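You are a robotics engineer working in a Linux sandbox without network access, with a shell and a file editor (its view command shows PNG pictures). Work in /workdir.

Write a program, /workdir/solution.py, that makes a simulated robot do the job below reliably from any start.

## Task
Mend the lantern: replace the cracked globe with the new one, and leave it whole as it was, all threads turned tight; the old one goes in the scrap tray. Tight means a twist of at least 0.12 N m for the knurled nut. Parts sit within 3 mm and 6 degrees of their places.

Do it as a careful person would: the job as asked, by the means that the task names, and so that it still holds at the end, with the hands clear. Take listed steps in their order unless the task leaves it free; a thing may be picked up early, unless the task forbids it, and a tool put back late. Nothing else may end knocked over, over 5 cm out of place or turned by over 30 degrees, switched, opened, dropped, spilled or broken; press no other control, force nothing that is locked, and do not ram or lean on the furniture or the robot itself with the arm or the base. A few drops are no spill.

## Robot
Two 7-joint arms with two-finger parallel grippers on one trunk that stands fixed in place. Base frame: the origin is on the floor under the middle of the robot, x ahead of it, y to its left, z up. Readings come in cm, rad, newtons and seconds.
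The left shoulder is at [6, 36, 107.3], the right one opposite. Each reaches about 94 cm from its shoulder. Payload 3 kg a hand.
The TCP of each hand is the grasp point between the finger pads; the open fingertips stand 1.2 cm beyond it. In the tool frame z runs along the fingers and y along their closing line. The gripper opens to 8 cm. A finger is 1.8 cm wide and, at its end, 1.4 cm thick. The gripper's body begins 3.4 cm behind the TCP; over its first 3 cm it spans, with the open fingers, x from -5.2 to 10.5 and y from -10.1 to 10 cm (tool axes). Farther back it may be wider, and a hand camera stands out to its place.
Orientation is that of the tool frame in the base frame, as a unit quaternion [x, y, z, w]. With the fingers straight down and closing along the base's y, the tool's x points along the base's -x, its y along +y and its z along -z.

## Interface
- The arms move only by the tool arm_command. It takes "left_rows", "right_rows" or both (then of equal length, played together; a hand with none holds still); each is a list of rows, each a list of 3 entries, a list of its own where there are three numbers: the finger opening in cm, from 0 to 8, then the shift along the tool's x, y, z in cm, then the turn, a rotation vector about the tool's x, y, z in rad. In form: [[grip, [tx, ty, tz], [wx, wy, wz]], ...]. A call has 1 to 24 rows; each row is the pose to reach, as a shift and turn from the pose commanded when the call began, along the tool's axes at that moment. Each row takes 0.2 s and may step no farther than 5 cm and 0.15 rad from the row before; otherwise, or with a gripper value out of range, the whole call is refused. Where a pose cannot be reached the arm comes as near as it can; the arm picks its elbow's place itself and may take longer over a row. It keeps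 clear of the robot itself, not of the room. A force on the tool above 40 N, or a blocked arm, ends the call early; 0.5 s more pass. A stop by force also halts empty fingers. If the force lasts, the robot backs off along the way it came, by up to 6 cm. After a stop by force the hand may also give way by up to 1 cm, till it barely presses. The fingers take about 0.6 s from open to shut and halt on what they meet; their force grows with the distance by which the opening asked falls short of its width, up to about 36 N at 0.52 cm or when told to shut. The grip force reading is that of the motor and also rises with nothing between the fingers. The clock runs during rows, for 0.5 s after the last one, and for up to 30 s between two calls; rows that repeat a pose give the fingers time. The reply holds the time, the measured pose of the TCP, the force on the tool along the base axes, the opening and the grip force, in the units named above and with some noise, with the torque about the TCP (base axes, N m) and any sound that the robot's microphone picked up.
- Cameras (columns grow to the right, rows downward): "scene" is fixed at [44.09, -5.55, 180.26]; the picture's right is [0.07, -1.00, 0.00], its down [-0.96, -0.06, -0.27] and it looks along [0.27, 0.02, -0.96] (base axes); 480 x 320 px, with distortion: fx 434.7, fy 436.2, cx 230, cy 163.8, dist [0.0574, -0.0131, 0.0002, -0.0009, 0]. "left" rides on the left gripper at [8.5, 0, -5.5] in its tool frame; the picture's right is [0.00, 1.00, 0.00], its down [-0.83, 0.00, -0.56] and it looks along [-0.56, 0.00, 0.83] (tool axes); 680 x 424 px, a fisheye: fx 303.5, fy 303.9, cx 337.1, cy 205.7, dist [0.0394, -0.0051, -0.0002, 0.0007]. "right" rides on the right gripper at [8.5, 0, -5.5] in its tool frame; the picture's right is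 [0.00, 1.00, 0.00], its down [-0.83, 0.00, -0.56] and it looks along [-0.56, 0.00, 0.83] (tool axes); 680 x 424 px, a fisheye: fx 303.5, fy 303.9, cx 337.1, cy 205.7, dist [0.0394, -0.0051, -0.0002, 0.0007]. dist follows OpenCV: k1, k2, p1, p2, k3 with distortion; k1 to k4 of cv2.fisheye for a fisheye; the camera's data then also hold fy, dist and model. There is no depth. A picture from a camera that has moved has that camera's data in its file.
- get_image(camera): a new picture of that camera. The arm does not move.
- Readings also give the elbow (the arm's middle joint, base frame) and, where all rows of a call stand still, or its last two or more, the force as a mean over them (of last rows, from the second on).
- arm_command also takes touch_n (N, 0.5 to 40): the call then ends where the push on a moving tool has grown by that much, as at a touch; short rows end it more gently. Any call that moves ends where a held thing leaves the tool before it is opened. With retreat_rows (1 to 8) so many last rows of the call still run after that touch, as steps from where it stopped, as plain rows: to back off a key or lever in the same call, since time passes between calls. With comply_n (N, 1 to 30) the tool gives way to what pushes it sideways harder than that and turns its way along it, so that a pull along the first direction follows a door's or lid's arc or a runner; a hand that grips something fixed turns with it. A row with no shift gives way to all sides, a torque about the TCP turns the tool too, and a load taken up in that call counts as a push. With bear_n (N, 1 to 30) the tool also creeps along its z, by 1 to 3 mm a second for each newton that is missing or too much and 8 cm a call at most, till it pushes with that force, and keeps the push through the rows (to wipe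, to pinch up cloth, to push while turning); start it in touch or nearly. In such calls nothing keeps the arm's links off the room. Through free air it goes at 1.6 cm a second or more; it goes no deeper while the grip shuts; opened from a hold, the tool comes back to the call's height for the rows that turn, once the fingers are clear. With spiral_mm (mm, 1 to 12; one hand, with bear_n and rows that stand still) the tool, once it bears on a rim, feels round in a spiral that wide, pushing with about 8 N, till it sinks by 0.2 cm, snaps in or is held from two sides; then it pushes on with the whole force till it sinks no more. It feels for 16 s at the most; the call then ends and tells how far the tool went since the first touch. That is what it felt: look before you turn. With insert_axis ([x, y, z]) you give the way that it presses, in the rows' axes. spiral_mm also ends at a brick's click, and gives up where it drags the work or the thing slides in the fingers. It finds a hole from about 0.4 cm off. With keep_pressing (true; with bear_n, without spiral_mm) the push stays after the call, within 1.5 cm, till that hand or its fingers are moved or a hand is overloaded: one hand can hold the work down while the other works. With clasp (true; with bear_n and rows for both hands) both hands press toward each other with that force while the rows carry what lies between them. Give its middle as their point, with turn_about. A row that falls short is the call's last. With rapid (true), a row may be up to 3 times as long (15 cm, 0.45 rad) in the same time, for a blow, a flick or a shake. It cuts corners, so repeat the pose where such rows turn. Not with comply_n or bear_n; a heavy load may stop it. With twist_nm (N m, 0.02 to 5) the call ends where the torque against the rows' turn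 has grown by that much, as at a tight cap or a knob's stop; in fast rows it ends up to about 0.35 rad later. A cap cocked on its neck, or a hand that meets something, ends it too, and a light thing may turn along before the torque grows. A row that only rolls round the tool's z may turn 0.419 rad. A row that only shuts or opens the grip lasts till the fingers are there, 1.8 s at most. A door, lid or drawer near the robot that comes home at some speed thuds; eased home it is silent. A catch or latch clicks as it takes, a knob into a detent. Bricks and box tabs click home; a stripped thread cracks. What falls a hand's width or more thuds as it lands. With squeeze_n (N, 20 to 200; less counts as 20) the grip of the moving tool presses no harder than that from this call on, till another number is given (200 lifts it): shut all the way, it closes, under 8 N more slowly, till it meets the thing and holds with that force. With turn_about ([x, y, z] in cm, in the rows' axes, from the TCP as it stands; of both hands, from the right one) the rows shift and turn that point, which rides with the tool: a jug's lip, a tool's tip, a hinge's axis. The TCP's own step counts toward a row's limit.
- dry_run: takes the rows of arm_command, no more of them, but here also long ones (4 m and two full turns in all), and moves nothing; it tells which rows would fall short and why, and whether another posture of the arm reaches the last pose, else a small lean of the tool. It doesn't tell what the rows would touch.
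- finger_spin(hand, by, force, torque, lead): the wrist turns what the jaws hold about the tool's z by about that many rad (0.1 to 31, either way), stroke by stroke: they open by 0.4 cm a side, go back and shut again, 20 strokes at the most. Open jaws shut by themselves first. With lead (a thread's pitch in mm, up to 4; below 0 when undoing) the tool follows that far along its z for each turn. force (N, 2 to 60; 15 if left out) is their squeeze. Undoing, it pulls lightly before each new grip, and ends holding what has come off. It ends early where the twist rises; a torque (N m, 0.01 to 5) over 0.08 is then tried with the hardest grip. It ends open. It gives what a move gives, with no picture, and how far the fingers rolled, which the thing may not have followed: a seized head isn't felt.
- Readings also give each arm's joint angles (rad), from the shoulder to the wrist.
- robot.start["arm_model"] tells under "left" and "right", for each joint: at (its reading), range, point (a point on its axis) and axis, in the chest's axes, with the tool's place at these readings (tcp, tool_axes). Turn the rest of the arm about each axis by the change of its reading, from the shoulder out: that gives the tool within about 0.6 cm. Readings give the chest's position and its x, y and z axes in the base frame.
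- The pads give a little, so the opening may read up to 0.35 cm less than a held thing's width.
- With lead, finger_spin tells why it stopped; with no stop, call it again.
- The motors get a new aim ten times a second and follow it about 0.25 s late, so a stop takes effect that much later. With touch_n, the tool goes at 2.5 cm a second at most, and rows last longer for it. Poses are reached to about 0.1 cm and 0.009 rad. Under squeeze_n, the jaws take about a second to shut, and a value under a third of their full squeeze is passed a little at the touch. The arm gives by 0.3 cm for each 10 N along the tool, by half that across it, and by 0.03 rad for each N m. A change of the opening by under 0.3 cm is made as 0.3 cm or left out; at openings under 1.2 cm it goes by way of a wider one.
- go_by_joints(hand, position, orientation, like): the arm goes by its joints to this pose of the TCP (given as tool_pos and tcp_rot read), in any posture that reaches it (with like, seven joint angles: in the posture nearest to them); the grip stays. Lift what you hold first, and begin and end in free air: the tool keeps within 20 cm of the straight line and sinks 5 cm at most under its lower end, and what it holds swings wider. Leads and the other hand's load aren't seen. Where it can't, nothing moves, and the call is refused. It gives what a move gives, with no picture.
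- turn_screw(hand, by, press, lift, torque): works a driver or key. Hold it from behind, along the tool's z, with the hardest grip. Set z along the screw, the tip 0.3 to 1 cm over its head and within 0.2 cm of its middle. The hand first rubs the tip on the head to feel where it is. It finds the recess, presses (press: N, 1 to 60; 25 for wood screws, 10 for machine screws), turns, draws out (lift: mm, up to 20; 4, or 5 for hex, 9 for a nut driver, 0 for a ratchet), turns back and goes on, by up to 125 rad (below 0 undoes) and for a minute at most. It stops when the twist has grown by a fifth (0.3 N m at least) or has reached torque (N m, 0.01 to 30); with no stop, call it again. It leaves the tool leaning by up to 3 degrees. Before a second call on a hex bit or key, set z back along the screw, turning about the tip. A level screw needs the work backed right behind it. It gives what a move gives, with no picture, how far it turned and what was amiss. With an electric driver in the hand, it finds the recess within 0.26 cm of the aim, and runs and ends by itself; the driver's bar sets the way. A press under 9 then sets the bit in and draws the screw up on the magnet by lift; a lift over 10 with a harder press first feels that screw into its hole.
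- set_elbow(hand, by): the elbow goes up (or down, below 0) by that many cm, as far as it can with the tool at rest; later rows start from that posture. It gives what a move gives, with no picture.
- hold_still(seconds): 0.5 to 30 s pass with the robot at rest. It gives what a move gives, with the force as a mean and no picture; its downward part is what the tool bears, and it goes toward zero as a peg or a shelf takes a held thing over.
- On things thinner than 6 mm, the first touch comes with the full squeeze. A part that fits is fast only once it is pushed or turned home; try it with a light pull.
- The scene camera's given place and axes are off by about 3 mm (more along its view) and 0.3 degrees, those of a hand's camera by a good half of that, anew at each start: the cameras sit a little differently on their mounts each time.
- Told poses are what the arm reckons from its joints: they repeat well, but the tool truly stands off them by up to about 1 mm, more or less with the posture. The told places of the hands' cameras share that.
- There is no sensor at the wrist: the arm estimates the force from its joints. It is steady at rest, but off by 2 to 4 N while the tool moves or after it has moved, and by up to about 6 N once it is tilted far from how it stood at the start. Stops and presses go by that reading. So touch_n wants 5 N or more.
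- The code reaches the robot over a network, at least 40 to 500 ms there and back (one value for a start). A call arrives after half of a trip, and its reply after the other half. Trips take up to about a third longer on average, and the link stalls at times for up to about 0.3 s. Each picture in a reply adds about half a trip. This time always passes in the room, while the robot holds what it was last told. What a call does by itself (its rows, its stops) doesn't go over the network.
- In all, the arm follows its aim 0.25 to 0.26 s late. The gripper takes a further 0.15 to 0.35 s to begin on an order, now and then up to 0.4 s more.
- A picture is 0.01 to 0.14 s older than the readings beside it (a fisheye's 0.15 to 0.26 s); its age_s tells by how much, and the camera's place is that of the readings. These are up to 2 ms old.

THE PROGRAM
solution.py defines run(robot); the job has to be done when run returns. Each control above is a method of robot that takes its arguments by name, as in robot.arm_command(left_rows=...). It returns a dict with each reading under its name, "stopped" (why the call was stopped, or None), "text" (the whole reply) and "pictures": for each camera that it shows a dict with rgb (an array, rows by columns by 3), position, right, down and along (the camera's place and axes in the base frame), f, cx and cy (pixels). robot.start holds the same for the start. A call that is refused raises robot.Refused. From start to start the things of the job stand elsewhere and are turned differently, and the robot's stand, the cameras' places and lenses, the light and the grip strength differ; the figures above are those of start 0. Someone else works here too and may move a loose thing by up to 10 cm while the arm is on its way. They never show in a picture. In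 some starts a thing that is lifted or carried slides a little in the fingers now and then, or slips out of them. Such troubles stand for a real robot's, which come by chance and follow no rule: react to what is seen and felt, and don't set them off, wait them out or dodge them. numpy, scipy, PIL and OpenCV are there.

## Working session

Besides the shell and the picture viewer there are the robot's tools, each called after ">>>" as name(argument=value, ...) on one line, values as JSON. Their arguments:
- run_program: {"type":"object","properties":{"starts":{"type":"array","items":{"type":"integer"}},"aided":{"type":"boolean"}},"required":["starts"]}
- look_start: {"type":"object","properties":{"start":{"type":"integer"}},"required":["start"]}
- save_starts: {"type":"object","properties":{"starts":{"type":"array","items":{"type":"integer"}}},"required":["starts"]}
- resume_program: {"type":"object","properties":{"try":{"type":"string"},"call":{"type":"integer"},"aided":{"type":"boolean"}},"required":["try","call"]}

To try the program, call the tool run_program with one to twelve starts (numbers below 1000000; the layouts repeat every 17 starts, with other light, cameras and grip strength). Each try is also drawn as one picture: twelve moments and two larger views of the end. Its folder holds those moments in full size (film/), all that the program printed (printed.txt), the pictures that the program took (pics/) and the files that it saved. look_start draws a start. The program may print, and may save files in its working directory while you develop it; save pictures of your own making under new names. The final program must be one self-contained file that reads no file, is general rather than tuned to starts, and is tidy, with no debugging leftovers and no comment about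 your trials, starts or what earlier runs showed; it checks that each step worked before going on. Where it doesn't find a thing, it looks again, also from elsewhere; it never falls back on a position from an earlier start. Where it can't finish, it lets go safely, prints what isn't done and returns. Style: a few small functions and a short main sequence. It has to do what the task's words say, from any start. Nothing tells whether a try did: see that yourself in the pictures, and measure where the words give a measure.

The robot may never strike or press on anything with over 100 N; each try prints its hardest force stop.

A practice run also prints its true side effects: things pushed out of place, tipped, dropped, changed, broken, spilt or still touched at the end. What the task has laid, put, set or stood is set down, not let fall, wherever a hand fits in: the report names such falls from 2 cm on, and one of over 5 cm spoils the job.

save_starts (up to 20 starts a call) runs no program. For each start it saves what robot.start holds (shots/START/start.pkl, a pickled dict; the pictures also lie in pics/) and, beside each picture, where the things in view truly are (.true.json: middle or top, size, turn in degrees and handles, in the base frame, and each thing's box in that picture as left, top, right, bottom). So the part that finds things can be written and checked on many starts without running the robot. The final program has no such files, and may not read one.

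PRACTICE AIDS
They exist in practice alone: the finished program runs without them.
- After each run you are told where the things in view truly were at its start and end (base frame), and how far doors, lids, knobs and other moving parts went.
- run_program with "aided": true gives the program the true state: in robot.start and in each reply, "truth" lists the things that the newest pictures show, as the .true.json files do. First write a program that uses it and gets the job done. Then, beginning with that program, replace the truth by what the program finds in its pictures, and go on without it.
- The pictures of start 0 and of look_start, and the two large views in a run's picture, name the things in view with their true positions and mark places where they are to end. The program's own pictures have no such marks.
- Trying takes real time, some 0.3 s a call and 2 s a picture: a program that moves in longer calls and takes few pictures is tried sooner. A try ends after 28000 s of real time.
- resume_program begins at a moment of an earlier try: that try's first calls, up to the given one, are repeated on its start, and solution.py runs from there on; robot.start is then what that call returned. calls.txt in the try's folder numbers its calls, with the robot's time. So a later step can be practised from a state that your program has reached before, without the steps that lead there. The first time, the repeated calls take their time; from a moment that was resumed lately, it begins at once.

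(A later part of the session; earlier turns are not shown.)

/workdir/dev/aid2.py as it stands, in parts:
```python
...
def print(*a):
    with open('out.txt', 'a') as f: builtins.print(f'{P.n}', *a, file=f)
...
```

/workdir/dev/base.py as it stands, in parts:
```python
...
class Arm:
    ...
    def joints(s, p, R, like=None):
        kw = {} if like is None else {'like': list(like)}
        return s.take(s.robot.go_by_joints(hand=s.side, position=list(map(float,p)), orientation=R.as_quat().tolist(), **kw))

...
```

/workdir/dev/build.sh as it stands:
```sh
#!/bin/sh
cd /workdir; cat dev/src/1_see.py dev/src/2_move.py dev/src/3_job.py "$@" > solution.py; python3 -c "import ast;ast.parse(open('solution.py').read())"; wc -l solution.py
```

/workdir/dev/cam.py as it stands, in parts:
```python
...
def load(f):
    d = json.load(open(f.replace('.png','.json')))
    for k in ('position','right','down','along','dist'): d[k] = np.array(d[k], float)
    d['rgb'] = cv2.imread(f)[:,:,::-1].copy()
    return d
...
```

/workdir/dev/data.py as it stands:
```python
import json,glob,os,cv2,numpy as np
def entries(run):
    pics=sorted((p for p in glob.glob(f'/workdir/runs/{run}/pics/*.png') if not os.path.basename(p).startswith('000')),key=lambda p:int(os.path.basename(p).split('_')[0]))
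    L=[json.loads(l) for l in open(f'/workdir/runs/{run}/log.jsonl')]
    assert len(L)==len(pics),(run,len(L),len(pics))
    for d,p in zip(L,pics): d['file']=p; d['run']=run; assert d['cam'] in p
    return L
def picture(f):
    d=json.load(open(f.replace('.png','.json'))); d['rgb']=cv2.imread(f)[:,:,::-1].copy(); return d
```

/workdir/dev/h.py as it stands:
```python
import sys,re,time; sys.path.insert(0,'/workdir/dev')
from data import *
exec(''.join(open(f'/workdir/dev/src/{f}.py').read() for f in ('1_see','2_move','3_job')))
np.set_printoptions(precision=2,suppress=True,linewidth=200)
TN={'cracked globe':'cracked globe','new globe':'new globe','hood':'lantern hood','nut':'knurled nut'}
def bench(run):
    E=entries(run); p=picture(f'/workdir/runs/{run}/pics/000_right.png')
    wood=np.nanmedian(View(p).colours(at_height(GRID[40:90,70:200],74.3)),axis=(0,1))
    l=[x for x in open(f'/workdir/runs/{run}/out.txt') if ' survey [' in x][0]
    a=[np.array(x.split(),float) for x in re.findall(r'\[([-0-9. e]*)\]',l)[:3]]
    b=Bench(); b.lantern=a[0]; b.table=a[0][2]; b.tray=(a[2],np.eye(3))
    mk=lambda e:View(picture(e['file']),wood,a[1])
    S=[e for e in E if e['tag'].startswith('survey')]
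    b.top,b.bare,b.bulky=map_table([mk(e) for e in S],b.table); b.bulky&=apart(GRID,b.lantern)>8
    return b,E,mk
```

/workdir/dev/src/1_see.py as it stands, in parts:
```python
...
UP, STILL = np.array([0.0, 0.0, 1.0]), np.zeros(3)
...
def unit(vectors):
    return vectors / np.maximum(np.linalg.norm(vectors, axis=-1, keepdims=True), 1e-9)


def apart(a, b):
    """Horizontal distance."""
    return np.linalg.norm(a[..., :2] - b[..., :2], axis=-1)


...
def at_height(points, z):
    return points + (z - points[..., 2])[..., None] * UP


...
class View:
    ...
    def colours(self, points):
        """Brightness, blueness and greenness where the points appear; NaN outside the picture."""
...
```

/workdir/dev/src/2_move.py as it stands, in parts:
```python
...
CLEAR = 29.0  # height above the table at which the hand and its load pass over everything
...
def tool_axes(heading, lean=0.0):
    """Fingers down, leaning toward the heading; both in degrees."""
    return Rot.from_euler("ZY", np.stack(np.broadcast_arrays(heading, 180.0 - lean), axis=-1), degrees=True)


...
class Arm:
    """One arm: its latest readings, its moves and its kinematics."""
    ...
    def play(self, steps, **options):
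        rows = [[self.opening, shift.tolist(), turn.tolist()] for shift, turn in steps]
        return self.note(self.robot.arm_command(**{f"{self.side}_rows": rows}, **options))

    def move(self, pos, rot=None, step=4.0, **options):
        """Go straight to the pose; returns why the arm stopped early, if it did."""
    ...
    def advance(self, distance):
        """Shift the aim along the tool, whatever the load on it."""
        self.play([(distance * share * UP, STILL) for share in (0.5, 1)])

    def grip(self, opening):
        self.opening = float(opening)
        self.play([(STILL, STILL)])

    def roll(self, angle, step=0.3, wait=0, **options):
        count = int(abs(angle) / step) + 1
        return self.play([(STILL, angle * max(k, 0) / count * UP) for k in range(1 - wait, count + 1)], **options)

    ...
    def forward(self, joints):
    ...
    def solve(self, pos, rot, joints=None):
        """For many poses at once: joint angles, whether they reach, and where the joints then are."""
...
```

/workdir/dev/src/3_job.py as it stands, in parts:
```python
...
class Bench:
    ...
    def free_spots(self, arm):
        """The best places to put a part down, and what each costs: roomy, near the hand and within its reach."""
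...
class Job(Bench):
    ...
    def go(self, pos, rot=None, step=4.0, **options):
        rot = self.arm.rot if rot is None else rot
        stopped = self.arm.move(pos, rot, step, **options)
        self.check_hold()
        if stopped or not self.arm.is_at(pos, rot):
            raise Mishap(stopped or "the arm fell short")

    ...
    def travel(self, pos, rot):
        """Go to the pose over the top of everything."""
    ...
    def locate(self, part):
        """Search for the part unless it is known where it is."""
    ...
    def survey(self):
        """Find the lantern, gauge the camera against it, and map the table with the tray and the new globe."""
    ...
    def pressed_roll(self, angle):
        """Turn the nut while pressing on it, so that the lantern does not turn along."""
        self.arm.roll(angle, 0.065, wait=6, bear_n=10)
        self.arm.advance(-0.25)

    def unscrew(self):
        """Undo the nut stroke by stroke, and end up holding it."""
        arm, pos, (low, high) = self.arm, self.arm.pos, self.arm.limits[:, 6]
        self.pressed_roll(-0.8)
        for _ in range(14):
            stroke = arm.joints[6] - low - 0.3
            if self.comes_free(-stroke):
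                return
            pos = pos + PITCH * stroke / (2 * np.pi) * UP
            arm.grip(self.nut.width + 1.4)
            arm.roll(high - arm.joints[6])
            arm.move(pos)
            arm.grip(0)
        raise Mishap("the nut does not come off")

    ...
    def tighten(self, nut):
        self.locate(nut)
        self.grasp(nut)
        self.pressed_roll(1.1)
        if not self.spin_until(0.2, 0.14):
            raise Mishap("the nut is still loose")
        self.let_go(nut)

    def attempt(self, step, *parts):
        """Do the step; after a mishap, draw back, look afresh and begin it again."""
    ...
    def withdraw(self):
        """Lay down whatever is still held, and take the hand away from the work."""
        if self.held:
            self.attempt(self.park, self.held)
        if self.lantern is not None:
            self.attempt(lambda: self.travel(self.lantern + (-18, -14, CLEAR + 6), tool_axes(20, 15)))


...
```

```bash
cd /workdir/runs; for s in 9 12; do awk '$1>=24' 023_start$s/out.txt | grep -v -E 'pressed|END|track' | sed -e 's/N \[.*\]/N/' | cut -c1-170 | tr -s ' ' | head -48; done
```

```text
26 before L [73.0, -19.0, 84.2] -90.0 0 N 0.0 0
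27 STOP the twist at the wrist rose to the torque asked for
27 spin 0.017 [73.13, -19.13, 94.89] L [73.0, -19.0, 84.2] -90.0 0 N 2.0 0
27 0.14 [0.2, 1.4, 0.3] [-0.16, 0.14, -0.13] 3.82
33 before L [73.0, -19.0, 84.2] -90.0 0 N 0.0 0
34 STOP the twist at the wrist rose to the torque asked for
34 spin 0.035 [73.18, -19.19, 94.87] L [73.0, -19.0, 84.2] -90.0 0 N 2.0 0
34 0.14 [-0.3, 1.3, 1.0] [-0.07, 0.12, 0.02] 3.8
40 before L [73.0, -19.0, 84.2] -90.0 0 N 0.0 0
41 STOP the twist at the wrist rose to the torque asked for
41 spin 0.017 [73.19, -19.16, 94.86] L [73.0, -19.0, 84.2] -90.0 0 N 1.0 0
41 0.16 [0.2, 0.8, 2.0] [0.01, 0.14, -0.11] 3.8
47 before L [73.0, -19.0, 84.2] -90.0 0 N 0.0 0
48 STOP the twist at the wrist rose to the torque asked for
48 spin 0.017 [73.24, -19.19, 94.85] L [73.0, -19.0, 84.2] -90.0 0 N 0.0 0
48 0.2 [-0.3, 2.1, 1.5] [-0.26, 0.17, -0.08] 3.8
54 before L [73.1, -19.0, 84.2] -90.0 0 N 359.0 0
55 STOP the twist at the wrist rose to the torque asked for
55 spin 0.017 [73.18, -19.09, 94.88] L [73.1, -19.0, 84.2] -91.0 0 N 0.0 0
55 0.3 [-0.7, 0.6, 0.7] [-0.12, 0.06, -0.16] 3.8
26 before L [77.9, -23.8, 84.2] -93.0 0 N 0.0 0
27 STOP the twist at the wrist rose to the torque asked for
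27 spin 0.017 [78.31, -24.25, 94.85] L [77.9, -23.7, 84.2] -93.0 0 N 1.0 0
27 0.14 [1.5, 0.5, 0.9] [-0.04, 0.08, 0.03] 3.81
33 before L [77.5, -23.4, 84.2] -104.0 0 N 0.0 0
34 spin 0.209 [78.32, -24.23, 94.84] L [77.6, -23.2, 84.2] -101.0 0 N 0.0 0
34 0.14 [0.3, -0.5, -0.3] [0.08, -0.12, 0.01] 3.6
40 before L [77.4, -23.5, 84.2] -117.0 0 N 359.0 0
41 STOP the grip shut on nothing
41 spin 0.0 [78.84, -24.76, 94.94] L [77.3, -23.4, 84.3] -117.0 1 N 0.0 1
41 0.16 [3.3, -0.4, -0.6] [-0.01, 0.11, -0.03] 0.32
47 STOP roll stopped in row 13 (right hand): the held thing left the tool; the commanded pose is now the measured one
47 before L [77.0, -24.6, 84.4] -104.0 2 N 2.0 2
48 STOP the jaws are shut, and hold nothing
48 spin 0.0 [78.92, -24.25, 95.02] L [77.1, -24.6, 84.3] -104.0 1 N 2.0 1
48 0.2 [4.7, -0.2, -1.9] [0.19, 0.16, 0.01] 0.0
54 STOP roll stopped in row 13 (right hand): the held thing left the tool; the commanded pose is now the measured one
54 before L [76.9, -24.3, 84.4] -93.0 2 N 0.0 2
55 STOP the jaws are shut, and hold nothing
55 spin 0.0 [78.92, -24.15, 95.1] L [77.0, -24.3, 84.3] -93.0 1 N 0.0 1
55 0.3 [3.6, 0.1, -0.8] [-0.09, -0.03, -0.01] 0.0
```

```bash
cd /workdir/runs; for d in 018_start1 019_start8 019_start2 020_start{0,3,4,5,6,9,12}; do echo -n "$d: "; grep -E '^[0-9]+ (spin|pressed)' $d/out.txt | sed -e 's/\[[^]]*\]//g' | tail -n +2 | tail -4 | awk '{printf "%s %s L%s N%s | ", $2,$3,$5,$8}'; echo; done
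```

```text
018_start1: spin 15.882 L-88.0 N162.0 | spin 3.229 L-88.0 N332.0 | pressed 1.1 L-89.0 N319.0 | spin 0.017 L-89.0 N318.0 | 
019_start8: spin 12.584 L-87.0 N332.0 | spin 5.463 L-87.0 N357.0 | pressed 1.1 L-92.0 N342.0 | spin 0.017 L-92.0 N343.0 | 
019_start2: spin 15.708 L-90.0 N334.0 | spin 5.445 L-90.0 N0.0 | pressed 1.1 L-90.0 N345.0 | spin 0.0 L-90.0 N345.0 | 
020_start0: spin 12.584 L-87.0 N155.0 | spin 8.587 L-87.0 N5.0 | pressed 1.1 L-88.0 N350.0 | spin 0.017 L-88.0 N350.0 | 
020_start3: spin 15.708 L-89.0 N159.0 | spin 2.356 L-89.0 N356.0 | pressed 1.1 L-92.0 N345.0 | spin 0.017 L-92.0 N345.0 | 
020_start4: spin 15.708 L-89.0 N148.0 | spin 2.356 L-88.0 N358.0 | pressed 1.1 L-92.0 N341.0 | spin 0.0 L-93.0 N343.0 | 
020_start5: spin 15.359 L-85.0 N159.0 | spin 2.356 L-85.0 N0.0 | pressed 1.1 L-86.0 N351.0 | spin 0.017 L-86.0 N354.0 | 
020_start6: spin 15.708 L-89.0 N173.0 | spin 2.339 L-88.0 N6.0 | pressed 1.1 L-88.0 N358.0 | spin 0.017 L-88.0 N359.0 | 
020_start9: pressed 1.1 L-88.0 N353.0 | spin 0.209 L-93.0 N353.0 | pressed 1.1 L-93.0 N353.0 | spin 0.017 L-93.0 N354.0 | 
020_start12: spin 15.882 L-89.0 N332.0 | spin 5.428 L-89.0 N5.0 | pressed 1.1 L-97.0 N353.0 | spin 0.017 L-97.0 N353.0 | 
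```

```bash
cd /workdir && python3 - <<'E'
p='dev/src/3_job.py'
s=open(p).read()
s=s.replace('''        """Turn the nut while pressing on it, so that the lantern does not turn along."""
        self.arm.roll(angle, 0.065, wait=6, bear_n=10)
        self.arm.advance(-0.25)
''','''        """Press on the nut, so that the lantern does not turn along, and turn it; the push stays."""
        self.arm.roll(angle, 0.065, wait=6, bear_n=10)
''')
s=s.replace('''        self.pressed_roll(-0.8)
''','''        self.pressed_roll(-0.8)
        arm.advance(-0.25)
''')
s=s.replace("self.pressed_roll(1.1)","self.pressed_roll(0.45)")
open(p,'w').write(s)
E
cat > dev/x6.py <<'E'


def _drops(job, part, count, rng):
    arm = job.arm
    for k in range(count):
        if not job.held and not job.attempt(job.fetch, part): return
        spot = job.free_spots(arm)[0][rng.integers(6)]
        rot = tool_axes(rng.choice([-20, 0, 20]), part.lean + rng.choice([0, 0, -15, 15]))
        job.travel(at_height(spot, job.table + CLEAR), rot)
        job.go(at_height(spot, job.table + rng.uniform(12, 29)), rot)
        arm.grip(8); job.held = None; part.pose = None
        P.hold_still(seconds=2); n = P.n
        ok = job.attempt(job.fetch, part)
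        print('DROPTEST', part.name, k, ok, P.n - n, 'calls')
        if not ok: return
    job.attempt(job.park, part)

def _run(robot):
    job = Job(robot); arm = job.arm
    rng = np.random.default_rng(int(arm.pos[0] * 100))
    job.survey(); job.locate(job.new)
    job.attempt(job.park, job.nut)
    _drops(job, job.nut, 5, rng)
    job.attempt(job.park, job.hood)
    _drops(job, job.hood, 4, rng)
    _drops(job, job.new, 3, rng)
    job.withdraw()
E
dev/build.sh dev/aid2.py dev/x6.py
```

```text
1007 solution.py
```

>>> run_program(starts=[0,6,8,11], aided=true)

```text
start 0: the program ran to its end; ended at 1786 s after 753 calls; force stops 0; side effects: lantern hood was dropped, not set down; picture: runs/024_start0/film.png
truly, at the start (base frame, cm): new globe middle [68.1, -4.5, 77.7], turned -153.0 degrees; lantern hood middle [73.0, -19.0, 91.6], turned -90.0 degrees; knurled nut middle [73.0, -19.0, 94.7], turned -90.0 degrees; cracked globe middle [73.0, -19.0, 86.6], turned -90.0 degrees; scrap tray top [73.0, 17.0, 74.4], turned -90.0 degrees; scrap tray middle [73.0, 17.0, 75.7], turned -90.0 degrees; gas lantern valve knob middle [68.4, -19.0, 81.2], turned to 0.0 degrees (shut 0.0, open 180.0)
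truly, at the end (base frame, cm): new globe middle [64.4, -65.0, 76.9], turned 110.0 degrees; lantern hood middle [76.1, -40.9, 76.0], turned -85.0 degrees; knurled nut middle [67.5, -33.3, 75.0], turned 80.0 degrees; cracked globe middle [73.3, -19.0, 86.6], turned -87.0 degrees; scrap tray top [73.0, 17.0, 74.4], turned -90.0 degrees; gas lantern valve knob middle [68.7, -19.2, 81.2], turned to 0.0 degrees (shut 0.0, open 180.0); gas lantern middle [73.2, -19.0, 84.2], turned -88.0 degrees
truly, parts that move: gas lantern valve knob turns from 0 (shut) to 180 (open) degrees: 0 at the start, 0 to 0 on the way, 0 at the end

start 6: the program ran to its end; ended at 994 s after 424 calls; force stops 0; side effects: none; picture: runs/024_start6/film.png
truly, at the start (base frame, cm): new globe middle [69.5, 2.5, 77.7], turned 23.0 degrees; lantern hood middle [78.0, -14.0, 91.6], turned -90.0 degrees; knurled nut middle [78.0, -14.0, 94.7], turned -90.0 degrees; cracked globe middle [78.0, -14.0, 86.6], turned -90.0 degrees; scrap tray top [78.0, 22.0, 74.4], turned -90.0 degrees; scrap tray middle [78.0, 22.0, 75.7], turned -90.0 degrees
truly, at the end (base frame, cm): new globe middle [69.5, 2.5, 77.7], turned 23.0 degrees; lantern hood middle [75.9, -43.8, 76.3], turned -128.0 degrees; knurled nut middle [101.1, -45.0, 75.0], turned -166.0 degrees; cracked globe middle [78.1, -14.0, 86.6], turned -90.0 degrees; scrap tray top [78.0, 22.0, 74.4], turned -90.0 degrees; gas lantern valve knob middle [73.6, -14.2, 81.2], turned to 0.0 degrees (shut 0.0, open 180.0); gas lantern middle [78.1, -14.1, 84.2], turned -89.0 degrees
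truly, parts that move: gas lantern valve knob turns from 0 (shut) to 180 (open) degrees: 0 at the start, 0 to 0 on the way, 0 at the end

start 8: the program ran to its end; ended at 1846 s after 843 calls; force stops 0; side effects: none; picture: runs/024_start8/film.png
truly, at the start (base frame, cm): new globe middle [84.3, -10.3, 77.7], turned 85.0 degrees; lantern hood middle [73.0, -24.0, 91.6], turned -90.0 degrees; knurled nut middle [73.0, -24.0, 94.7], turned -90.0 degrees; cracked globe middle [73.0, -24.0, 86.6], turned -90.0 degrees; scrap tray top [73.0, 12.0, 74.4], turned -90.0 degrees; scrap tray middle [73.0, 12.0, 75.7], turned -90.0 degrees
truly, at the end (base frame, cm): new globe middle [66.9, -4.9, 77.7], turned -116.0 degrees; lantern hood middle [75.9, -44.9, 77.2], turned 53.0 degrees; knurled nut middle [74.6, -48.8, 75.0], turned -40.0 degrees; cracked globe middle [73.2, -24.1, 86.6], turned -91.0 degrees; scrap tray top [73.0, 12.0, 74.4], turned -90.0 degrees; gas lantern valve knob middle [68.6, -24.1, 81.2], turned to 0.0 degrees (shut 0.0, open 180.0); gas lantern middle [73.2, -24.0, 84.2], turned -89.0 degrees
truly, parts that move: gas lantern valve knob turns from 0 (shut) to 180 (open) degrees: 0 at the start, 0 to 0 on the way, 0 at the end

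start 11: the program ran to its end; ended at 1394 s after 651 calls; force stops 0; side effects: lantern hood was dropped, not set down; picture: runs/024_start11/film.png
truly, at the start (base frame, cm): new globe middle [74.4, -0.3, 77.7], turned -163.0 degrees; lantern hood middle [78.0, -14.0, 91.6], turned -90.0 degrees; knurled nut middle [78.0, -14.0, 94.7], turned -90.0 degrees; cracked globe middle [78.0, -14.0, 86.6], turned -90.0 degrees; scrap tray top [78.0, 22.0, 74.4], turned -90.0 degrees; scrap tray middle [78.0, 22.0, 75.7], turned -90.0 degrees; gas lantern valve knob middle [73.4, -14.0, 81.2], turned to 0.0 degrees (shut 0.0, open 180.0)
truly, at the end (base frame, cm): new globe middle [72.8, -53.2, 77.7], turned -34.0 degrees; lantern hood middle [79.1, -34.9, 76.0], turned 67.0 degrees; knurled nut middle [86.4, -39.2, 75.0], turned 18.0 degrees; cracked globe middle [78.2, -14.0, 86.6], turned -91.0 degrees; scrap tray top [78.0, 22.0, 74.4], turned -90.0 degrees; gas lantern valve knob middle [73.6, -14.1, 81.2], turned to 0.0 degrees (shut 0.0, open 180.0); gas lantern middle [78.2, -14.0, 84.2], turned -89.0 degrees
truly, parts that move: gas lantern valve knob turns from 0 (shut) to 180 (open) degrees: 0 at the start, 0 to 0 on the way, 0 at the end
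```

```bash
cd /workdir/runs; for s in 0 6 8 11; do echo == $s; grep -E '^[0-9]+ (DROPTEST|resting|[a-z_<>]+:|CRASH|by joints)|STOP' 024_start$s/out.txt | sed -e 's/resting \([a-z ]*\) \[[^]]*\] ->/\1/' | cut -c1-130 | tr -s ' ' | head -50; done
```

```text
== 0
32 new globe [68.19 -4.57 77.8 ] tilt 0.0 sup 0.37 err [ 0.09 -0.07 0.1 ] true tilt 0 [0. 0. 1.]
136 fetch: the nut is not where it was
155 nut [ 77.6 -31.51 74.97] tilt 0.0 sup 0.78 err [ 0. -0.01 -0.03] true tilt 0 [0. 0. 1.]
189 nut [ 67.55 -33.3 75.1 ] tilt 180.0 sup 0.73 err [0.05 0. 0.1 ] true tilt 180 [ 0. 0. -1.]
193 fetch: the nut is not where it was
196 fetch: the arm fell short
199 fetch: the arm fell short
202 fetch: the arm fell short
205 fetch: the arm fell short
208 fetch: the arm fell short
210 DROPTEST nut 0 False 38 calls
211 park: the arm fell short
225 hood [ 73.29 -19.02 91.45] tilt 0.3 sup 0.93 err [ 0.09 -0.02 -0.15] true tilt 0 [0.01 0. 1. ]
279 hood [ 72.65 -41.16 75.79] tilt 0.0 sup 0.97 err [ 0.05 -0.06 -0.21] true tilt 0 [0. 0. 1.]
292 DROPTEST hood 0 True 30 calls
313 hood [ 75.67 -41.08 75.78] tilt 0.0 sup 0.97 err [ 0.07 -0.08 -0.22] true tilt 0 [0. 0. 1.]
326 DROPTEST hood 1 True 30 calls
347 hood [ 72.96 -40.97 75.79] tilt 0.0 sup 0.97 err [ 0.06 -0.07 -0.21] true tilt 0 [0. 0. 1.]
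360 DROPTEST hood 2 True 30 calls
381 hood [ 75.46 -41.12 75.78] tilt 0.0 sup 0.97 err [ 0.06 -0.02 -0.22] true tilt 0 [0. 0. 1.]
394 DROPTEST hood 3 True 30 calls
436 new globe [ 61.17 -28.32 76.83] tilt 90.0 sup 0.44 err [ 0.07 -0.02 -0.07] true tilt 90 [-0.66 0.75 0. ]
451 DROPTEST new globe 0 True 32 calls
473 new globe [ 70.19 -62.11 77.79] tilt 0.0 sup 0.45 err [-0.01 -0.01 0.09] true tilt 0 [0. 0. 1.]
487 DROPTEST new globe 1 True 31 calls
510 new globe [ 72.33 -37.31 76.7 ] tilt 90.0 sup 0.09 err [ 7.93 27.69 -0.2 ] true tilt 90 [-0.6 0.8 0. ]
524 new globe [ 99.08 -23.11 76.74] tilt 90.0 sup 0.18 err [34.68 41.89 -0.16] true tilt 90 [-0.35 0.94 0. ]
530 fetch: the new globe is not to be seen
550 new globe [ 73.59 -37.2 76.72] tilt 90.0 sup 0.09 err [ 9.19 27.8 -0.18] true tilt 90 [-0.31 0.95 0. ]
564 new globe [ 99.04 -23.11 76.75] tilt 90.0 sup 0.20 err [34.64 41.89 -0.15] true tilt 90 [-0.34 0.94 0. ]
569 fetch: the new globe is not to be seen
589 new globe [ 74.85 -37.03 77.72] tilt 0.0 sup 0.14 err [10.45 27.97 0.82] true tilt 90 [0. 0. 1.]
603 new globe [ 99.1 -23.07 76.74] tilt 90.0 sup 0.19 err [34.7 41.93 -0.16] true tilt 90 [-0.34 0.94 0. ]
621 new globe [ 64.3 -62.58 76.73] tilt 90.0 sup 0.10 err [-0.1 2.42 -0.17] true tilt 90 [-0.03 1. 0. ]
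621 fetch: the new globe is not to be seen
641 new globe [ 74.86 -37.09 77.71] tilt 0.0 sup 0.15 err [10.46 27.91 0.81] true tilt 90 [0. 0. 1.]
655 new globe [ 99.05 -23.02 76.74] tilt 90.0 sup 0.19 err [34.65 41.98 -0.16] true tilt 90 [-0.34 0.94 0. ]
660 fetch: the new globe is not to be seen
680 new globe [ 74.93 -37.15 77.71] tilt 0.0 sup 0.14 err [10.53 27.85 0.81] true tilt 90 [0. 0. 1.]
694 new globe [ 99.02 -22.83 76.72] tilt 90.0 sup 0.20 err [34.62 42.17 -0.18] true tilt 90 [-0.33 0.94 0. ]
711 new globe [ 64.26 -61.09 77.69] tilt 0.0 sup 0.13 err [-0.14 3.91 0.79] true tilt 90 [0. 0. 1.]
711 fetch: the new globe is not to be seen
731 new globe [ 71.72 -36.41 76.7 ] tilt 90.0 sup 0.09 err [ 7.32 28.59 -0.2 ] true tilt 90 [-0.59 0.8 0. ]
747 new globe [ 99.07 -23.07 76.74] tilt 90.0 sup 0.18 err [34.67 41.93 -0.16] true tilt 90 [-0.33 0.94 0. ]
750 fetch: the new globe is not to be seen
752 DROPTEST new globe 2 False 261 calls
== 6
30 new globe [69.51 2.45 77.84] tilt 0.0 sup 0.43 err [ 0.01 -0.05 0.14] true tilt 0 [0. 0. 1.]
163 nut [ 79.04 -35. 74.98] tilt 0.0 sup 0.80 err [ 0.04 -0. -0.02] true tilt 0 [0. 0. 1.]
176 DROPTEST nut 0 True 30 calls
197 nut [ 76.05 -37.99 74.98] tilt 0.0 sup 0.78 err [-0.05 0.01 -0.02] true tilt 0 [0. 0. 1.]
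210 DROPTEST nut 1 True 30 calls
229 by joints fetch/take/locate/overviews/travel/relax [ 56.01 -36. 105.96] [-0.21 -0.13 0.2 2.25 0.03 1.02 -0.73] [ 0. -
232 fetch: the nut is not to be seen
247 by joints fetch/take/locate/overviews/travel/relax [ 56.01 -36. 105.96] [ 0.28 -0.13 -0.28 2.25 -0.03 1.02 -0.68] [ 0. -
249 fetch: the arm fell short
265 by joints fetch/take/locate/overviews/travel/relax [ 56.01 -36. 105.96] [ 0.12 -0.12 -0.12 2.24 -0.01 1.03 -0.69] [ 0. -
267 fetch: the arm fell short
282 by joints fetch/take/locate/overviews/travel/relax [ 56.01 -36. 105.96] [ 0.35 -0.14 -0.34 2.24 -0.06 1.03 -0.65] [ 0. -
285 fetch: the nut is not to be seen
300 by joints fetch/take/locate/overviews/travel/relax [ 56.01 -36. 105.96] [ 0.29 -0.13 -0.28 2.25 -0.04 1.02 -0.67] [ 0. -
302 fetch: the arm fell short
318 by joints fetch/take/locate/overviews/travel/relax [ 56.01 -36. 105.96] [ 0.23 -0.13 -0.22 2.25 -0.04 1.02 -0.67] [ 0. -
320 fetch: the arm fell short
322 DROPTEST nut 2 False 108 calls
376 hood [ 81.2 -41.66 75.85] tilt 0.0 sup 0.98 err [-0. -0.06 -0.15] true tilt 0 [0. 0. 1.]
389 DROPTEST hood 0 True 30 calls
410 hood [ 77.52 -44.03 75.87] tilt 0.0 sup 0.98 err [ 0.02 -0.03 -0.13] true tilt 0 [0. 0. 1.]
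423 DROPTEST hood 1 True 30 calls
424 STOP travel/swing/move stopped in row 3 (right hand): the held thing left the tool; the commanded pose is now the measured one
424 CRASH Traceback (most recent call last):
== 8
31 new globe [ 72.99 -24.14 85.75] tilt 0.3 sup 0.40 err [-11.31 -13.84 8.05] true tilt 0 [-0. -0. 1.]
163 nut [ 61.1 -34.7 75.16] tilt 90.0 sup 0.58 err [-0.1 -0.1 -0.14] true tilt 90 [ 0.99 -0.14 0. ]
202 nut [ 69.08 -44.18 75.14] tilt 62.0 sup 0.53 err [-0.02 -0.08 -0.16] true tilt 50 [-0.88 -0.05 0.47]
236 DROPTEST nut 0 True 90 calls
255 STOP fetch/take/locate/close_views/travel/go/move stopped in row 5 (right hand): the arm was blocked (forearm on something out
264 fetch: the nut is not to be seen
280 STOP fetch/take/locate/close_views/travel/go/move stopped in row 5 (right hand): the arm was blocked (forearm on something out
289 fetch: the nut is not to be seen
306 nut [ 92.06 -43.76 74.91] tilt 180.0 sup 0.84 err [-0.04 -0.06 -0.09] true tilt 180 [ 0. 0. -1.]
327 fetch: the arm fell short
345 nut [ 74.57 -48.72 74.95] tilt 180.0 sup 0.80 err [-0.03 -0.02 -0.05] true tilt 180 [ 0. -0. -1.]
349 fetch: the nut is not where it was
352 fetch: the arm fell short
355 fetch: the arm fell short
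357 DROPTEST nut 1 False 117 calls
358 park: the arm fell short
374 by joints park/locate/close_views/travel/relax [ 56. -36.01 105.83] [ 1.47 -0.63 -1.31 2.21 -0.65 1.21 -0.21] [ 0. -0.13
378 hood [ 73.29 -24.07 91.21] tilt 1.0 sup 0.88 err [ 0.09 -0.07 -0.39] true tilt 0 [0. 0.02 1. ]
394 park: stopped in row 7 (right hand): the force on the tool changed by as much as was asked; the commanded pose now lies on the
399 park: stopped in row 7 (right hand): the force on the tool changed by as much as was asked; the commanded pose now lies on the
404 park: stopped in row 7 (right hand): the force on the tool changed by as much as was asked; the commanded pose now lies on the
409 park: stopped in row 7 (right hand): the force on the tool changed by as much as was asked; the commanded pose now lies on the
414 park: stopped in row 7 (right hand): the force on the tool changed by as much as was asked; the commanded pose now lies on the
436 hood [ 75.72 -45.73 75.73] tilt 0.0 sup 0.25 err [-0.18 -0.83 -1.47] true tilt 15 [0. 0. 1.]
446 fetch: the hood is not to be seen
464 hood [ 75.75 -45.71 75.72] tilt 0.0 sup 0.26 err [-0.15 -0.81 -1.48] true tilt 15 [0. 0. 1.]
474 fetch: the hood is not to be seen
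492 hood [ 75.74 -45.73 75.72] tilt 0.0 sup 0.26 err [-0.16 -0.83 -1.48] true tilt 15 [0. 0. 1.]
502 fetch: the hood is not to be seen
520 hood [ 75.7 -45.66 75.71] tilt 0.0 sup 0.27 err [-0.2 -0.76 -1.49] true tilt 15 [0. 0. 1.]
529 fetch: the hood is not to be seen
547 hood [ 75.68 -45.66 75.72] tilt 0.0 sup 0.27 err [-0.22 -0.76 -1.48] true tilt 15 [0. 0. 1.]
556 fetch: the hood is not to be seen
574 hood [ 75.69 -45.66 75.73] tilt 0.0 sup 0.26 err [-0.21 -0.76 -1.47] true tilt 15 [0. 0. 1.]
584 fetch: the hood is not to be seen
586 DROPTEST hood 0 False 167 calls
589 fetch: the new globe is not where it was
606 fetch: it found no way there; nothing moved
624 by joints fetch/take/locate/close_views/travel/relax [ 56. -36.01 105.83] [ 1.77 -1.42 -1.19 2.13 -1.23 1.8 0.14] [ 0. 
628 new globe [ 84.38 -10.44 77.68] tilt 0.0 sup 0.47 err [ 0.08 -0.14 -0.02] true tilt 0 [0. 0. 1.]
663 new globe [73.05 -5.02 77.69] tilt 0.0 sup 0.43 err [ 0.05 -0.12 -0.01] true tilt 0 [0. 0. 1.]
676 DROPTEST new globe 0 True 31 calls
696 new globe [59.04 -7.81 76.69] tilt 90.0 sup 0.23 err [-0.56 -0.11 -0.21] true tilt 90 [-1. 0.01 0. ]
709 new globe [100.65 -27.71 76.63] tilt 90.0 sup 0.19 err [ 41.05 -20.01 -0.27] true tilt 90 [-0.28 0.96 0. ]
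724 new globe [ 74.6 -42.78 76.66] tilt 90.0 sup 0.09 err [ 15. -35.08 -0.24] true tilt 90 [-0.69 -0.73 0. ]
737 new globe [62.02 -7.81 76.66] tilt 90.0 sup 0.20 err [ 2.42 -0.11 -0.24] true tilt 90 [-1. 0.02 0. ]
744 fetch: the new globe is not to be seen
761 new globe [59.67 -7.81 76.76] tilt 90.0 sup 0.40 err [ 0.07 -0.11 -0.14] true tilt 90 [-1. 0.01 0. ]
798 DROPTEST new globe 1 True 118 calls
819 new globe [66.96 -5.03 77.7 ] tilt 0.0 sup 0.43 err [ 0.06 -0.13 0. ] true tilt 0 [0. 0. 1.]
== 11
32 new globe [74.42 -0.36 77.64] tilt 0.0 sup 0.43 err [ 0.02 -0.06 -0.06] true tilt 0 [0. 0. 1.]
165 nut [ 76.07 -38.09 74.83] tilt 0.0 sup 0.84 err [-0.03 0.01 -0.17] true tilt 0 [0. 0. 1.]
178 DROPTEST nut 0 True 30 calls
199 nut [ 86.39 -39.2 74.88] tilt 180.0 sup 0.85 err [-0.01 -0. -0.12] true tilt 180 [ 0. -0. -1.]
203 fetch: the nut is not where it was
223 nut [ 86.41 -39.19 74.94] tilt 180.0 sup 0.83 err [ 0.01 0.01 -0.06] true tilt 180 [ 0. 0. -1.]
227 fetch: the nut is not where it was
247 nut [ 86.42 -39.18 74.89] tilt 180.0 sup 0.82 err [ 0.02 0.02 -0.11] true tilt 180 [ 0. 0. -1.]
251 fetch: the nut is not where it was
271 nut [ 86.43 -39.17 74.91] tilt 180.0 sup 0.83 err [ 0.03 0.03 -0.09] true tilt 180 [ 0. 0. -1.]
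275 fetch: the nut is not where it was
295 nut [ 86.41 -39.16 74.9 ] tilt 180.0 sup 0.83 err [ 0.01 0.04 -0.1 ] true tilt 180 [ 0. -0. -1.]
299 fetch: the nut is not where it was
319 nut [ 86.42 -39.14 74.9 ] tilt 180.0 sup 0.82 err [ 0.02 0.06 -0.1 ] true tilt 180 [ 0. 0. -1.]
323 fetch: the nut is not where it was
325 DROPTEST nut 1 False 143 calls
381 hood [ 77.06 -35.17 75.7 ] tilt 0.0 sup 0.89 err [ 0.06 -0.07 -0.3 ] true tilt 0 [0. 0. 1.]
394 DROPTEST hood 0 True 30 calls
415 hood [ 72.59 -38.16 75.71] tilt 0.0 sup 0.90 err [-0.01 0.04 -0.29] true tilt 0 [0. 0. 1.]
428 DROPTEST hood 1 True 30 calls
449 hood [ 72. -36.75 75.67] tilt 0.0 sup 0.93 err [ 0. -0.05 -0.33] true tilt 0 [0. 0. 1.]
462 DROPTEST hood 2 True 30 calls
483 hood [ 77.82 -34.3 75.69] tilt 0.0 sup 0.92 err [ 0.02 -0. -0.31] true tilt 0 [0. 0. 1.]
496 DROPTEST hood 3 True 30 calls
538 new globe [66.94 6.98 77.59] tilt 0.0 sup 0.39 err [ 0.04 -0.02 -0.11] true tilt 0 [0. 0. 1.]
551 DROPTEST new globe 0 True 30 calls
572 new globe [ 72.98 -52.98 77.61] tilt 0.0 sup 0.45 err [-0.02 0.02 -0.09] true tilt 0 [0. 0. 1.]
586 DROPTEST new globe 1 True 31 calls
607 new globe [ 64.65 -46.23 76.69] tilt 90.0 sup 0.42 err [ 0.05 -0.03 -0.21] true tilt 90 [-0.94 0.34 0. ]
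641 DROPTEST new globe 2 True 51 calls
```

```bash
cd /workdir/runs; awk '($1>=236 && $1<=257)||($1>=303 && $1<=356)' 024_start8/out.txt | grep -v -E ' lantern \[' | cut -c1-200| tr -s ' '; echo; awk '($1>=189 && $1<=197)' 024_start0/out.txt | cut -c1-200| tr -s ' '; grep -c 'elbow off' 024_*/out.txt; python3 - <<'E'
exec(open('/workdir/dev/h.py').read())
for run in ('024_start11','024_start0','024_start8'):
    b,E,mk=bench(run); o=[]
    for e in E:
        N=e['T']['knurled nut']
        if N['tilt'] in (0,180) and N['centre'][2]<76 and ('close' in e['tag'] or 'track' in e['tag']) and apart(np.array(e['pos']),np.array(N['centre']))<12:
            v=mk(e); end=np.array(N['centre'])+(1.05+b.table-74)*UP
            o.append((N['tilt'],round(float(unit(v.eye-end)[2]),2),round(float(v.colours(end[None])[0,0]),1)))
    print(run,sorted(set(o)))
E
```

```text
236 in_hand take nut [ 66.93 -43.95 102.27] tilt 0.4 sup 0.80 err [ 0.03 -0.05 -0.13] true tilt 0 [-0.15 0.02 1.61]
236 DROPTEST nut 0 True 90 calls
239 SOUND grip ['heard: thud']
245 guesses nut 2 [([93.0, -44.1, 75.0], 0.59), ([93.0, -44.1, 75.0], 0.59)]
245 choose close_views [ 89.41 -43.97 84.65] (0, 15)
248 choose close_views [ 88.78 -47.8 83.65] (50, 30)
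252 choose close_views [ 89.49 -39.64 83.65] (-60, 30)
255 STOP fetch/take/locate/close_views/travel/go/move stopped in row 5 (right hand): the arm was blocked (forearm on something outside); the commanded pose is now the measured one
306 resting nut [ 91.82 -43.92 75. ] -> [ 92.06 -43.76 74.91] tilt 180.0 sup 0.84 err [-0.04 -0.06 -0.09] true tilt 180 [ 0. 0. -1.]
306 choose grasp [ 92.06 -43.76 75.48] (0, 30)
309 elbow off fetch/take/grasp 16 [ 2.39 -1.38 -2.11 1.23 -1.44 0.67 0.5 ]
310 track nut [ 92. -43.74 74.93] tilt 180.0 sup 0.88 err [-0.1 -0.04 -0.07] true tilt 180
312 track nut [ 92.1 -43.73 74.95] tilt 180.0 sup 0.72 err [-0. -0.03 -0.05] true tilt 180
314 track nut [ 92.1 -43.72 74.92] tilt 180.0 sup 0.87 err [-0. -0.02 -0.08] true tilt 180
319 in_hand take nut [ 92.25 -43.79 102.31] tilt 179.6 sup 0.85 err [ 0.15 -0.09 -0.09] true tilt 180 [-0.37 0.01 -0.4 ]
319 choose put [ 75.67 -47.4 75.58] (50, -30)
322 in_hand put nut [ 75.42 -47.83 79.76] tilt 120.5 sup 0.88 err [-0.08 -0.13 -0.04] true tilt 120 [-0.17 -0.01 -0.52]
326 let_go [729] nut
327 fetch: the arm fell short
329 let_go [734] nut
330 elbow off fetch/take/locate/overviews 36 [ 2.32 -1.42 -1.24 1.94 -1.46 1.74 1.06]
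332 elbow off fetch/take/locate/overviews 39 [ 1.76 -1.43 -1.2 2.16 -1.37 1.68 0.9 ]
333 guesses nut 2 [([74.4, -48.8, 73.8], 0.82), ([74.4, -48.8, 73.8], 0.82), ([74.4, -48.8, 73.8], 0.82)]
333 choose close_views [ 71.84 -48.83 84.51] (0, 15)
335 elbow off fetch/take/locate/close_views 32 [ 1.84 -1.45 -1.75 1.82 -1.64 1.15 0.55]
336 choose close_views [ 74.88 -51.38 84.51] (100, 15)
339 elbow off fetch/take/locate/close_views 22 [ 2.07 -1.48 -1.74 1.34 -1.19 1.42 -1.53]
340 choose close_views [ 74.43 -46.25 84.51] (-90, 15)
344 elbow off fetch/take/locate/close_views 18 [ 2.33 -1. -2.2 1.57 -1.16 1.16 2.07]
345 resting nut [ 74.43 -48.83 74.85] -> [ 74.57 -48.72 74.95] tilt 180.0 sup 0.80 err [-0.03 -0.02 -0.05] true tilt 180 [ 0. -0. -1.]
345 choose grasp [ 74.57 -48.72 75.48] (-80, -45)
349 fetch: the nut is not where it was
351 let_go [797] nut
352 fetch: the arm fell short
354 let_go [801] nut
355 fetch: the arm fell short

189 resting nut [ 67.49 -33.18 74.99] -> [ 67.55 -33.3 75.1 ] tilt 180.0 sup 0.73 err [0.05 0. 0.1 ] true tilt 180 [ 0. 0. -1.]
189 choose grasp [ 67.55 -33.3 75.59] (-50, -45)
193 fetch: the nut is not where it was
195 let_go [430] nut
196 fetch: the arm fell short
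024_start0/out.txt:37
024_start11/out.txt:13
024_start6/out.txt:0
024_start8/out.txt:56
024_start11 [(0, 0.49, -0.4), (0, 0.49, -0.2), (0, 0.67, 0.3), (0, 0.68, 0.0), (0, 0.68, 0.2), (0, 0.69, -0.1), (0, 0.82, 0.2), (0, 0.83, 0.2), (0, 0.83, 0.3), (180, 0.35, -0.7), (180, 0.36, -1.0), (180, 0.39, -0.5), (180, 0.48, -1.2), (180, 0.49, -1.0), (180, 0.52, -1.4), (180, 0.63, -1.5), (180, 0.64, -1.4), (180, 0.67, -2.1), (180, 0.67, -1.7), (180, 0.68, -2.2), (180, 0.68, -2.1), (180, 0.68, -2.0), (180, 0.68, -1.9), (180, 0.68, -1.8), (180, 0.68, -1.7), (180, 0.68, -1.6), (180, 0.68, -1.4), (180, 0.68, -1.3), (180, 0.69, -2.0), (180, 0.69, -1.8), (180, 0.69, -1.7), (180, 0.86, -1.5), (180, 0.88, -1.4), (180, 0.98, -1.0), (180, 0.98, -0.9), (180, 0.98, -0.8)]
024_start0 [(0, 0.53, 0.2), (0, 0.66, 0.3), (0, 0.69, 0.4), (0, 0.7, -0.0), (0, 0.7, 0.3), (0, 0.84, 0.2), (0, 0.84, 0.3), (0, 0.84, 0.4), (0, 0.86, 0.3), (180, 0.64, -2.2), (180, 0.65, -2.3), (180, 0.65, -1.0), (180, 0.67, -2.3), (180, 0.68, -2.3), (180, 0.68, -1.4), (180, 0.68, -1.3), (180, 0.68, -1.2), (180, 0.69, -2.0), (180, 0.69, -1.4), (180, 0.7, -2.0), (180, 0.77, -2.1), (180, 0.78, -2.1), (180, 0.79, -1.5), (180, 0.8, -1.9), (180, 0.8, -1.8), (180, 0.8, -1.5), (180, 0.86, -1.6), (180, 0.86, -1.5), (180, 0.87, -1.8), (180, 0.87, -1.7), (180, 0.87, -1.5), (180, 0.88, -1.7), (180, 0.88, -1.5), (180, 0.89, -1.6), (180, 0.89, -1.4), (180, 0.9, -1.5), (180, 0.9, -1.3), (180, 0.91, -1.6), (180, 0.91, -1.5), (180, 0.91, -1.4), (180, 0.91, -1.2), (180, 0.92, -1.4), (180, 0.93, -1.5), (180, 0.93, -1.4), (180, 0.93, -1.3), (180, 0.93, -1.2), (180, 0.94, -1.6), (180, 0.94, -1.5), (180, 0.95, -1.4), (180, 0.97, -1.2), (180, 0.97, nan)]
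024_start8 [(0, 0.51, -0.2), (0, 0.53, 0.1), (0, 0.69, 0.2), (0, 0.7, 0.3), (0, 0.84, 0.3), (0, 0.84, 0.4), (0, 0.97, 0.1), (180, 0.02, -0.7), (180, 0.24, -0.3), (180, 0.45, -1.9), (180, 0.47, -1.6), (180, 0.47, -1.2), (180, 0.48, -1.5), (180, 0.5, -0.9), (180, 0.69, -2.3), (180, 0.7, -2.0), (180, 0.7, -1.9), (180, 0.7, -1.7), (180, 0.75, -0.2), (180, 0.78, -0.4), (180, 0.78, -0.3), (180, 0.78, -0.2), (180, 0.8, -0.4), (180, 0.85, -0.3), (180, 0.85, -0.2), (180, 0.87, -0.4), (180, 0.87, -0.3), (180, 0.87, -0.2), (180, 0.94, -0.2), (180, 0.97, -1.1)]
```

```bash
cd /workdir && cat > dev/x7.py <<'E'


def _run(robot):
    job = Job(robot); arm = job.arm; job.table = 74.0
    note = arm.note
    def spy(r):
        print(r['right_tool_pos'], r['right_elbow'], np.array(r['right_joint angles']), '|', [l for l in r['text'].split('\n') if not l.startswith(('left_', 'right_', 'time', 'chest'))]); return note(r)
    arm.note = spy
    arm.move(np.array([70, -50, 105.]), tool_axes(0, -30))
    arm.move(np.array([92, -50, 105.]))
    arm.play([(STILL, STILL)])
    arm.move(arm.pos + (-15, 0, 0))
    arm.note(robot.set_elbow(hand='right', by=-25))
    arm.note(robot.set_elbow(hand='right', by=50))
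    arm.note(robot.set_elbow(hand='right', by=50))
    print(arm.forward(arm.joints[None])[2][0, 3], arm.solve(arm.pos[None], arm.rot)[2][0, 3])
E
dev/build.sh dev/aid2.py dev/x7.py
```

```text
996 solution.py
```

>>> run_program(starts=[7], aided=true)

```text
start 7: the program ran to its end; ended at 13 s after 6 calls; force stops 0; side effects: none; picture: runs/025_start7/film.png
truly, at the start (base frame, cm): new globe middle [77.8, 5.0, 77.7], turned 20.0 degrees; lantern hood middle [73.0, -9.0, 91.6], turned -90.0 degrees; knurled nut middle [73.0, -9.0, 94.7], turned -90.0 degrees; cracked globe middle [73.0, -9.0, 86.6], turned -90.0 degrees; scrap tray top [73.0, 27.0, 74.4], turned -90.0 degrees; gas lantern valve knob middle [68.4, -9.0, 81.2], turned to 0.0 degrees (shut 0.0, open 180.0); scrap tray middle [73.0, 27.0, 75.7], turned -90.0 degrees
truly, at the end (base frame, cm): new globe middle [77.8, 5.0, 77.7], turned 20.0 degrees; lantern hood middle [73.0, -9.0, 91.6], turned -90.0 degrees; knurled nut middle [73.0, -9.0, 94.7], turned -90.0 degrees; cracked globe middle [73.0, -9.0, 86.6], turned -90.0 degrees; scrap tray top [73.0, 27.0, 74.4], turned -90.0 degrees; scrap tray middle [73.0, 27.0, 75.7], turned -90.0 degrees
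truly, parts that move: gas lantern valve knob turns from 0 (shut) to 180 (open) degrees: 0 at the start, 0 to 0 on the way, 0 at the end
```

```bash
cd /workdir/runs; cut -c1-420 025_start7/out.txt | head -8
```

```text
1 [69.96, -49.93, 105.17] [34.71, -40.61, 122.2] [-0.13  0.84 -0.1   0.81 -0.04  2.   -0.23] | ["right joints allow a turn about the tool's z of: [2.443, -3.491]"]
2 [71.12, -49.96, 105.09] [36.7, -41.31, 116.99] [-0.14  1.01 -0.1   0.5  -0.03  2.14 -0.23] | ['right hand out of reach, approached as far as the arm can: row 1 (row 1: the arm is stretched; short by 2.5 cm and 0.0 rad)', "right joints allow a turn about the tool's z of: [2.269, -3.491]"]
3 [71.13, -49.98, 104.94] [36.7, -41.31, 116.99] [-0.14  1.02 -0.1   0.51 -0.03  2.14 -0.23] | ["right joints allow a turn about the tool's z of: [2.269, -3.491]"]
4 [56.23, -49.94, 104.94] [21.9, -38.9, 135.71] [-0.12  0.26 -0.12  1.74 -0.09  1.65 -0.23] | ["right joints allow a turn about the tool's z of: [2.269, -3.491]"]
5 [56.29, -49.93, 104.96] [33.48, -19.31, 112.68] [ 0.79  1.48 -1.88  1.64  0.97  2.16 -1.09] | []
5 CRASH Traceback (most recent call last):
  File "solution.py", line 978, in run
    try: _run(P)
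```

```bash
cd /workdir/runs; tail -5 025_start7/out.txt | cut -c1-300; cat > /tmp/v/u3.py <<'E'
exec(open('/workdir/dev/h.py').read())
import pickle
class R: pass
r=R(); r.start=pickle.load(open('/workdir/shots/0/start.pkl','rb')); arm=Arm(r,'right'); arm.limits[0,3]=0.45
for L in ((73,-29),(78,-29),(73,-9),(78,-9),(78,-14),(83,-9)):
    o=[]
    for x,y,h in ((-12, 10, 5), (-14, -12, -5), (-16, 26, 0), (-14, -32, 0), (4, -22, 50), (-2, 14, -60),(-2,-26,50),(-10,10,-60),(-20,-44,-30)):
        j,ok,_=arm.solve(np.array([[L[0]+x,L[1]+y,107.]]),tool_axes(h,10)); o.append('%d/%.1f/%.1f'%(ok[0],j[0,3],j[0,6]))
    print(L,*o)
E
python3 /tmp/v/u3.py
```

```text
Refused: 50 is not a number from -40 to 40

5 END 12.9 cpu 0 {'new globe': ([77.8, 5.0, 77.7], 20.0, 0), 'lantern hood': ([73.0, -9.0, 91.6], -90.0, 0), 'knurled nut': ([73.0, -9.0, 94.7], -90.0, 0), 'cracked glob': ([73.0, -9.0, 86.6], -90.0, 0), 'gas lantern ': ([68.4, -9.0, 81.2], None, None), 'scrap tray': ([73.0, 27.0, 75.7], -90.0, 0)}
(73, -29) 1/2.1/0.3 1/2.3/0.0 1/2.0/0.7 1/2.1/-0.5 1/1.3/-1.2 1/1.5/1.5 1/1.6/-1.3 1/1.9/1.5 1/2.0/-0.2
(78, -29) 1/1.9/0.2 1/2.1/0.0 1/1.8/0.7 1/1.9/-0.5 1/1.0/-1.1 1/1.2/1.5 1/1.3/-1.3 1/1.7/1.5 1/1.9/-0.2
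(73, -9) 1/1.8/0.7 1/2.2/0.4 1/1.3/1.1 1/2.3/-0.1 1/1.5/-0.9 1/0.7/1.7 1/1.8/-1.0 1/1.5/1.8 1/2.4/0.3
(78, -9) 1/1.6/0.6 1/2.0/0.4 1/1.1/1.0 1/2.1/-0.1 1/1.2/-0.9 0/0.6/1.6 1/1.5/-0.9 1/1.2/1.8 1/2.2/0.3
(78, -14) 1/1.7/0.5 1/2.1/0.3 1/1.3/1.0 1/2.1/-0.2 1/1.2/-0.9 0/0.6/1.6 1/1.5/-1.0 1/1.4/1.7 1/2.2/0.2
(83, -9) 1/1.3/0.6 1/1.8/0.4 0/0.6/0.8 1/1.9/-0.1 0/0.6/-0.8 0/0.6/1.5 1/1.2/-0.9 1/0.8/1.7 1/2.0/0.3
```

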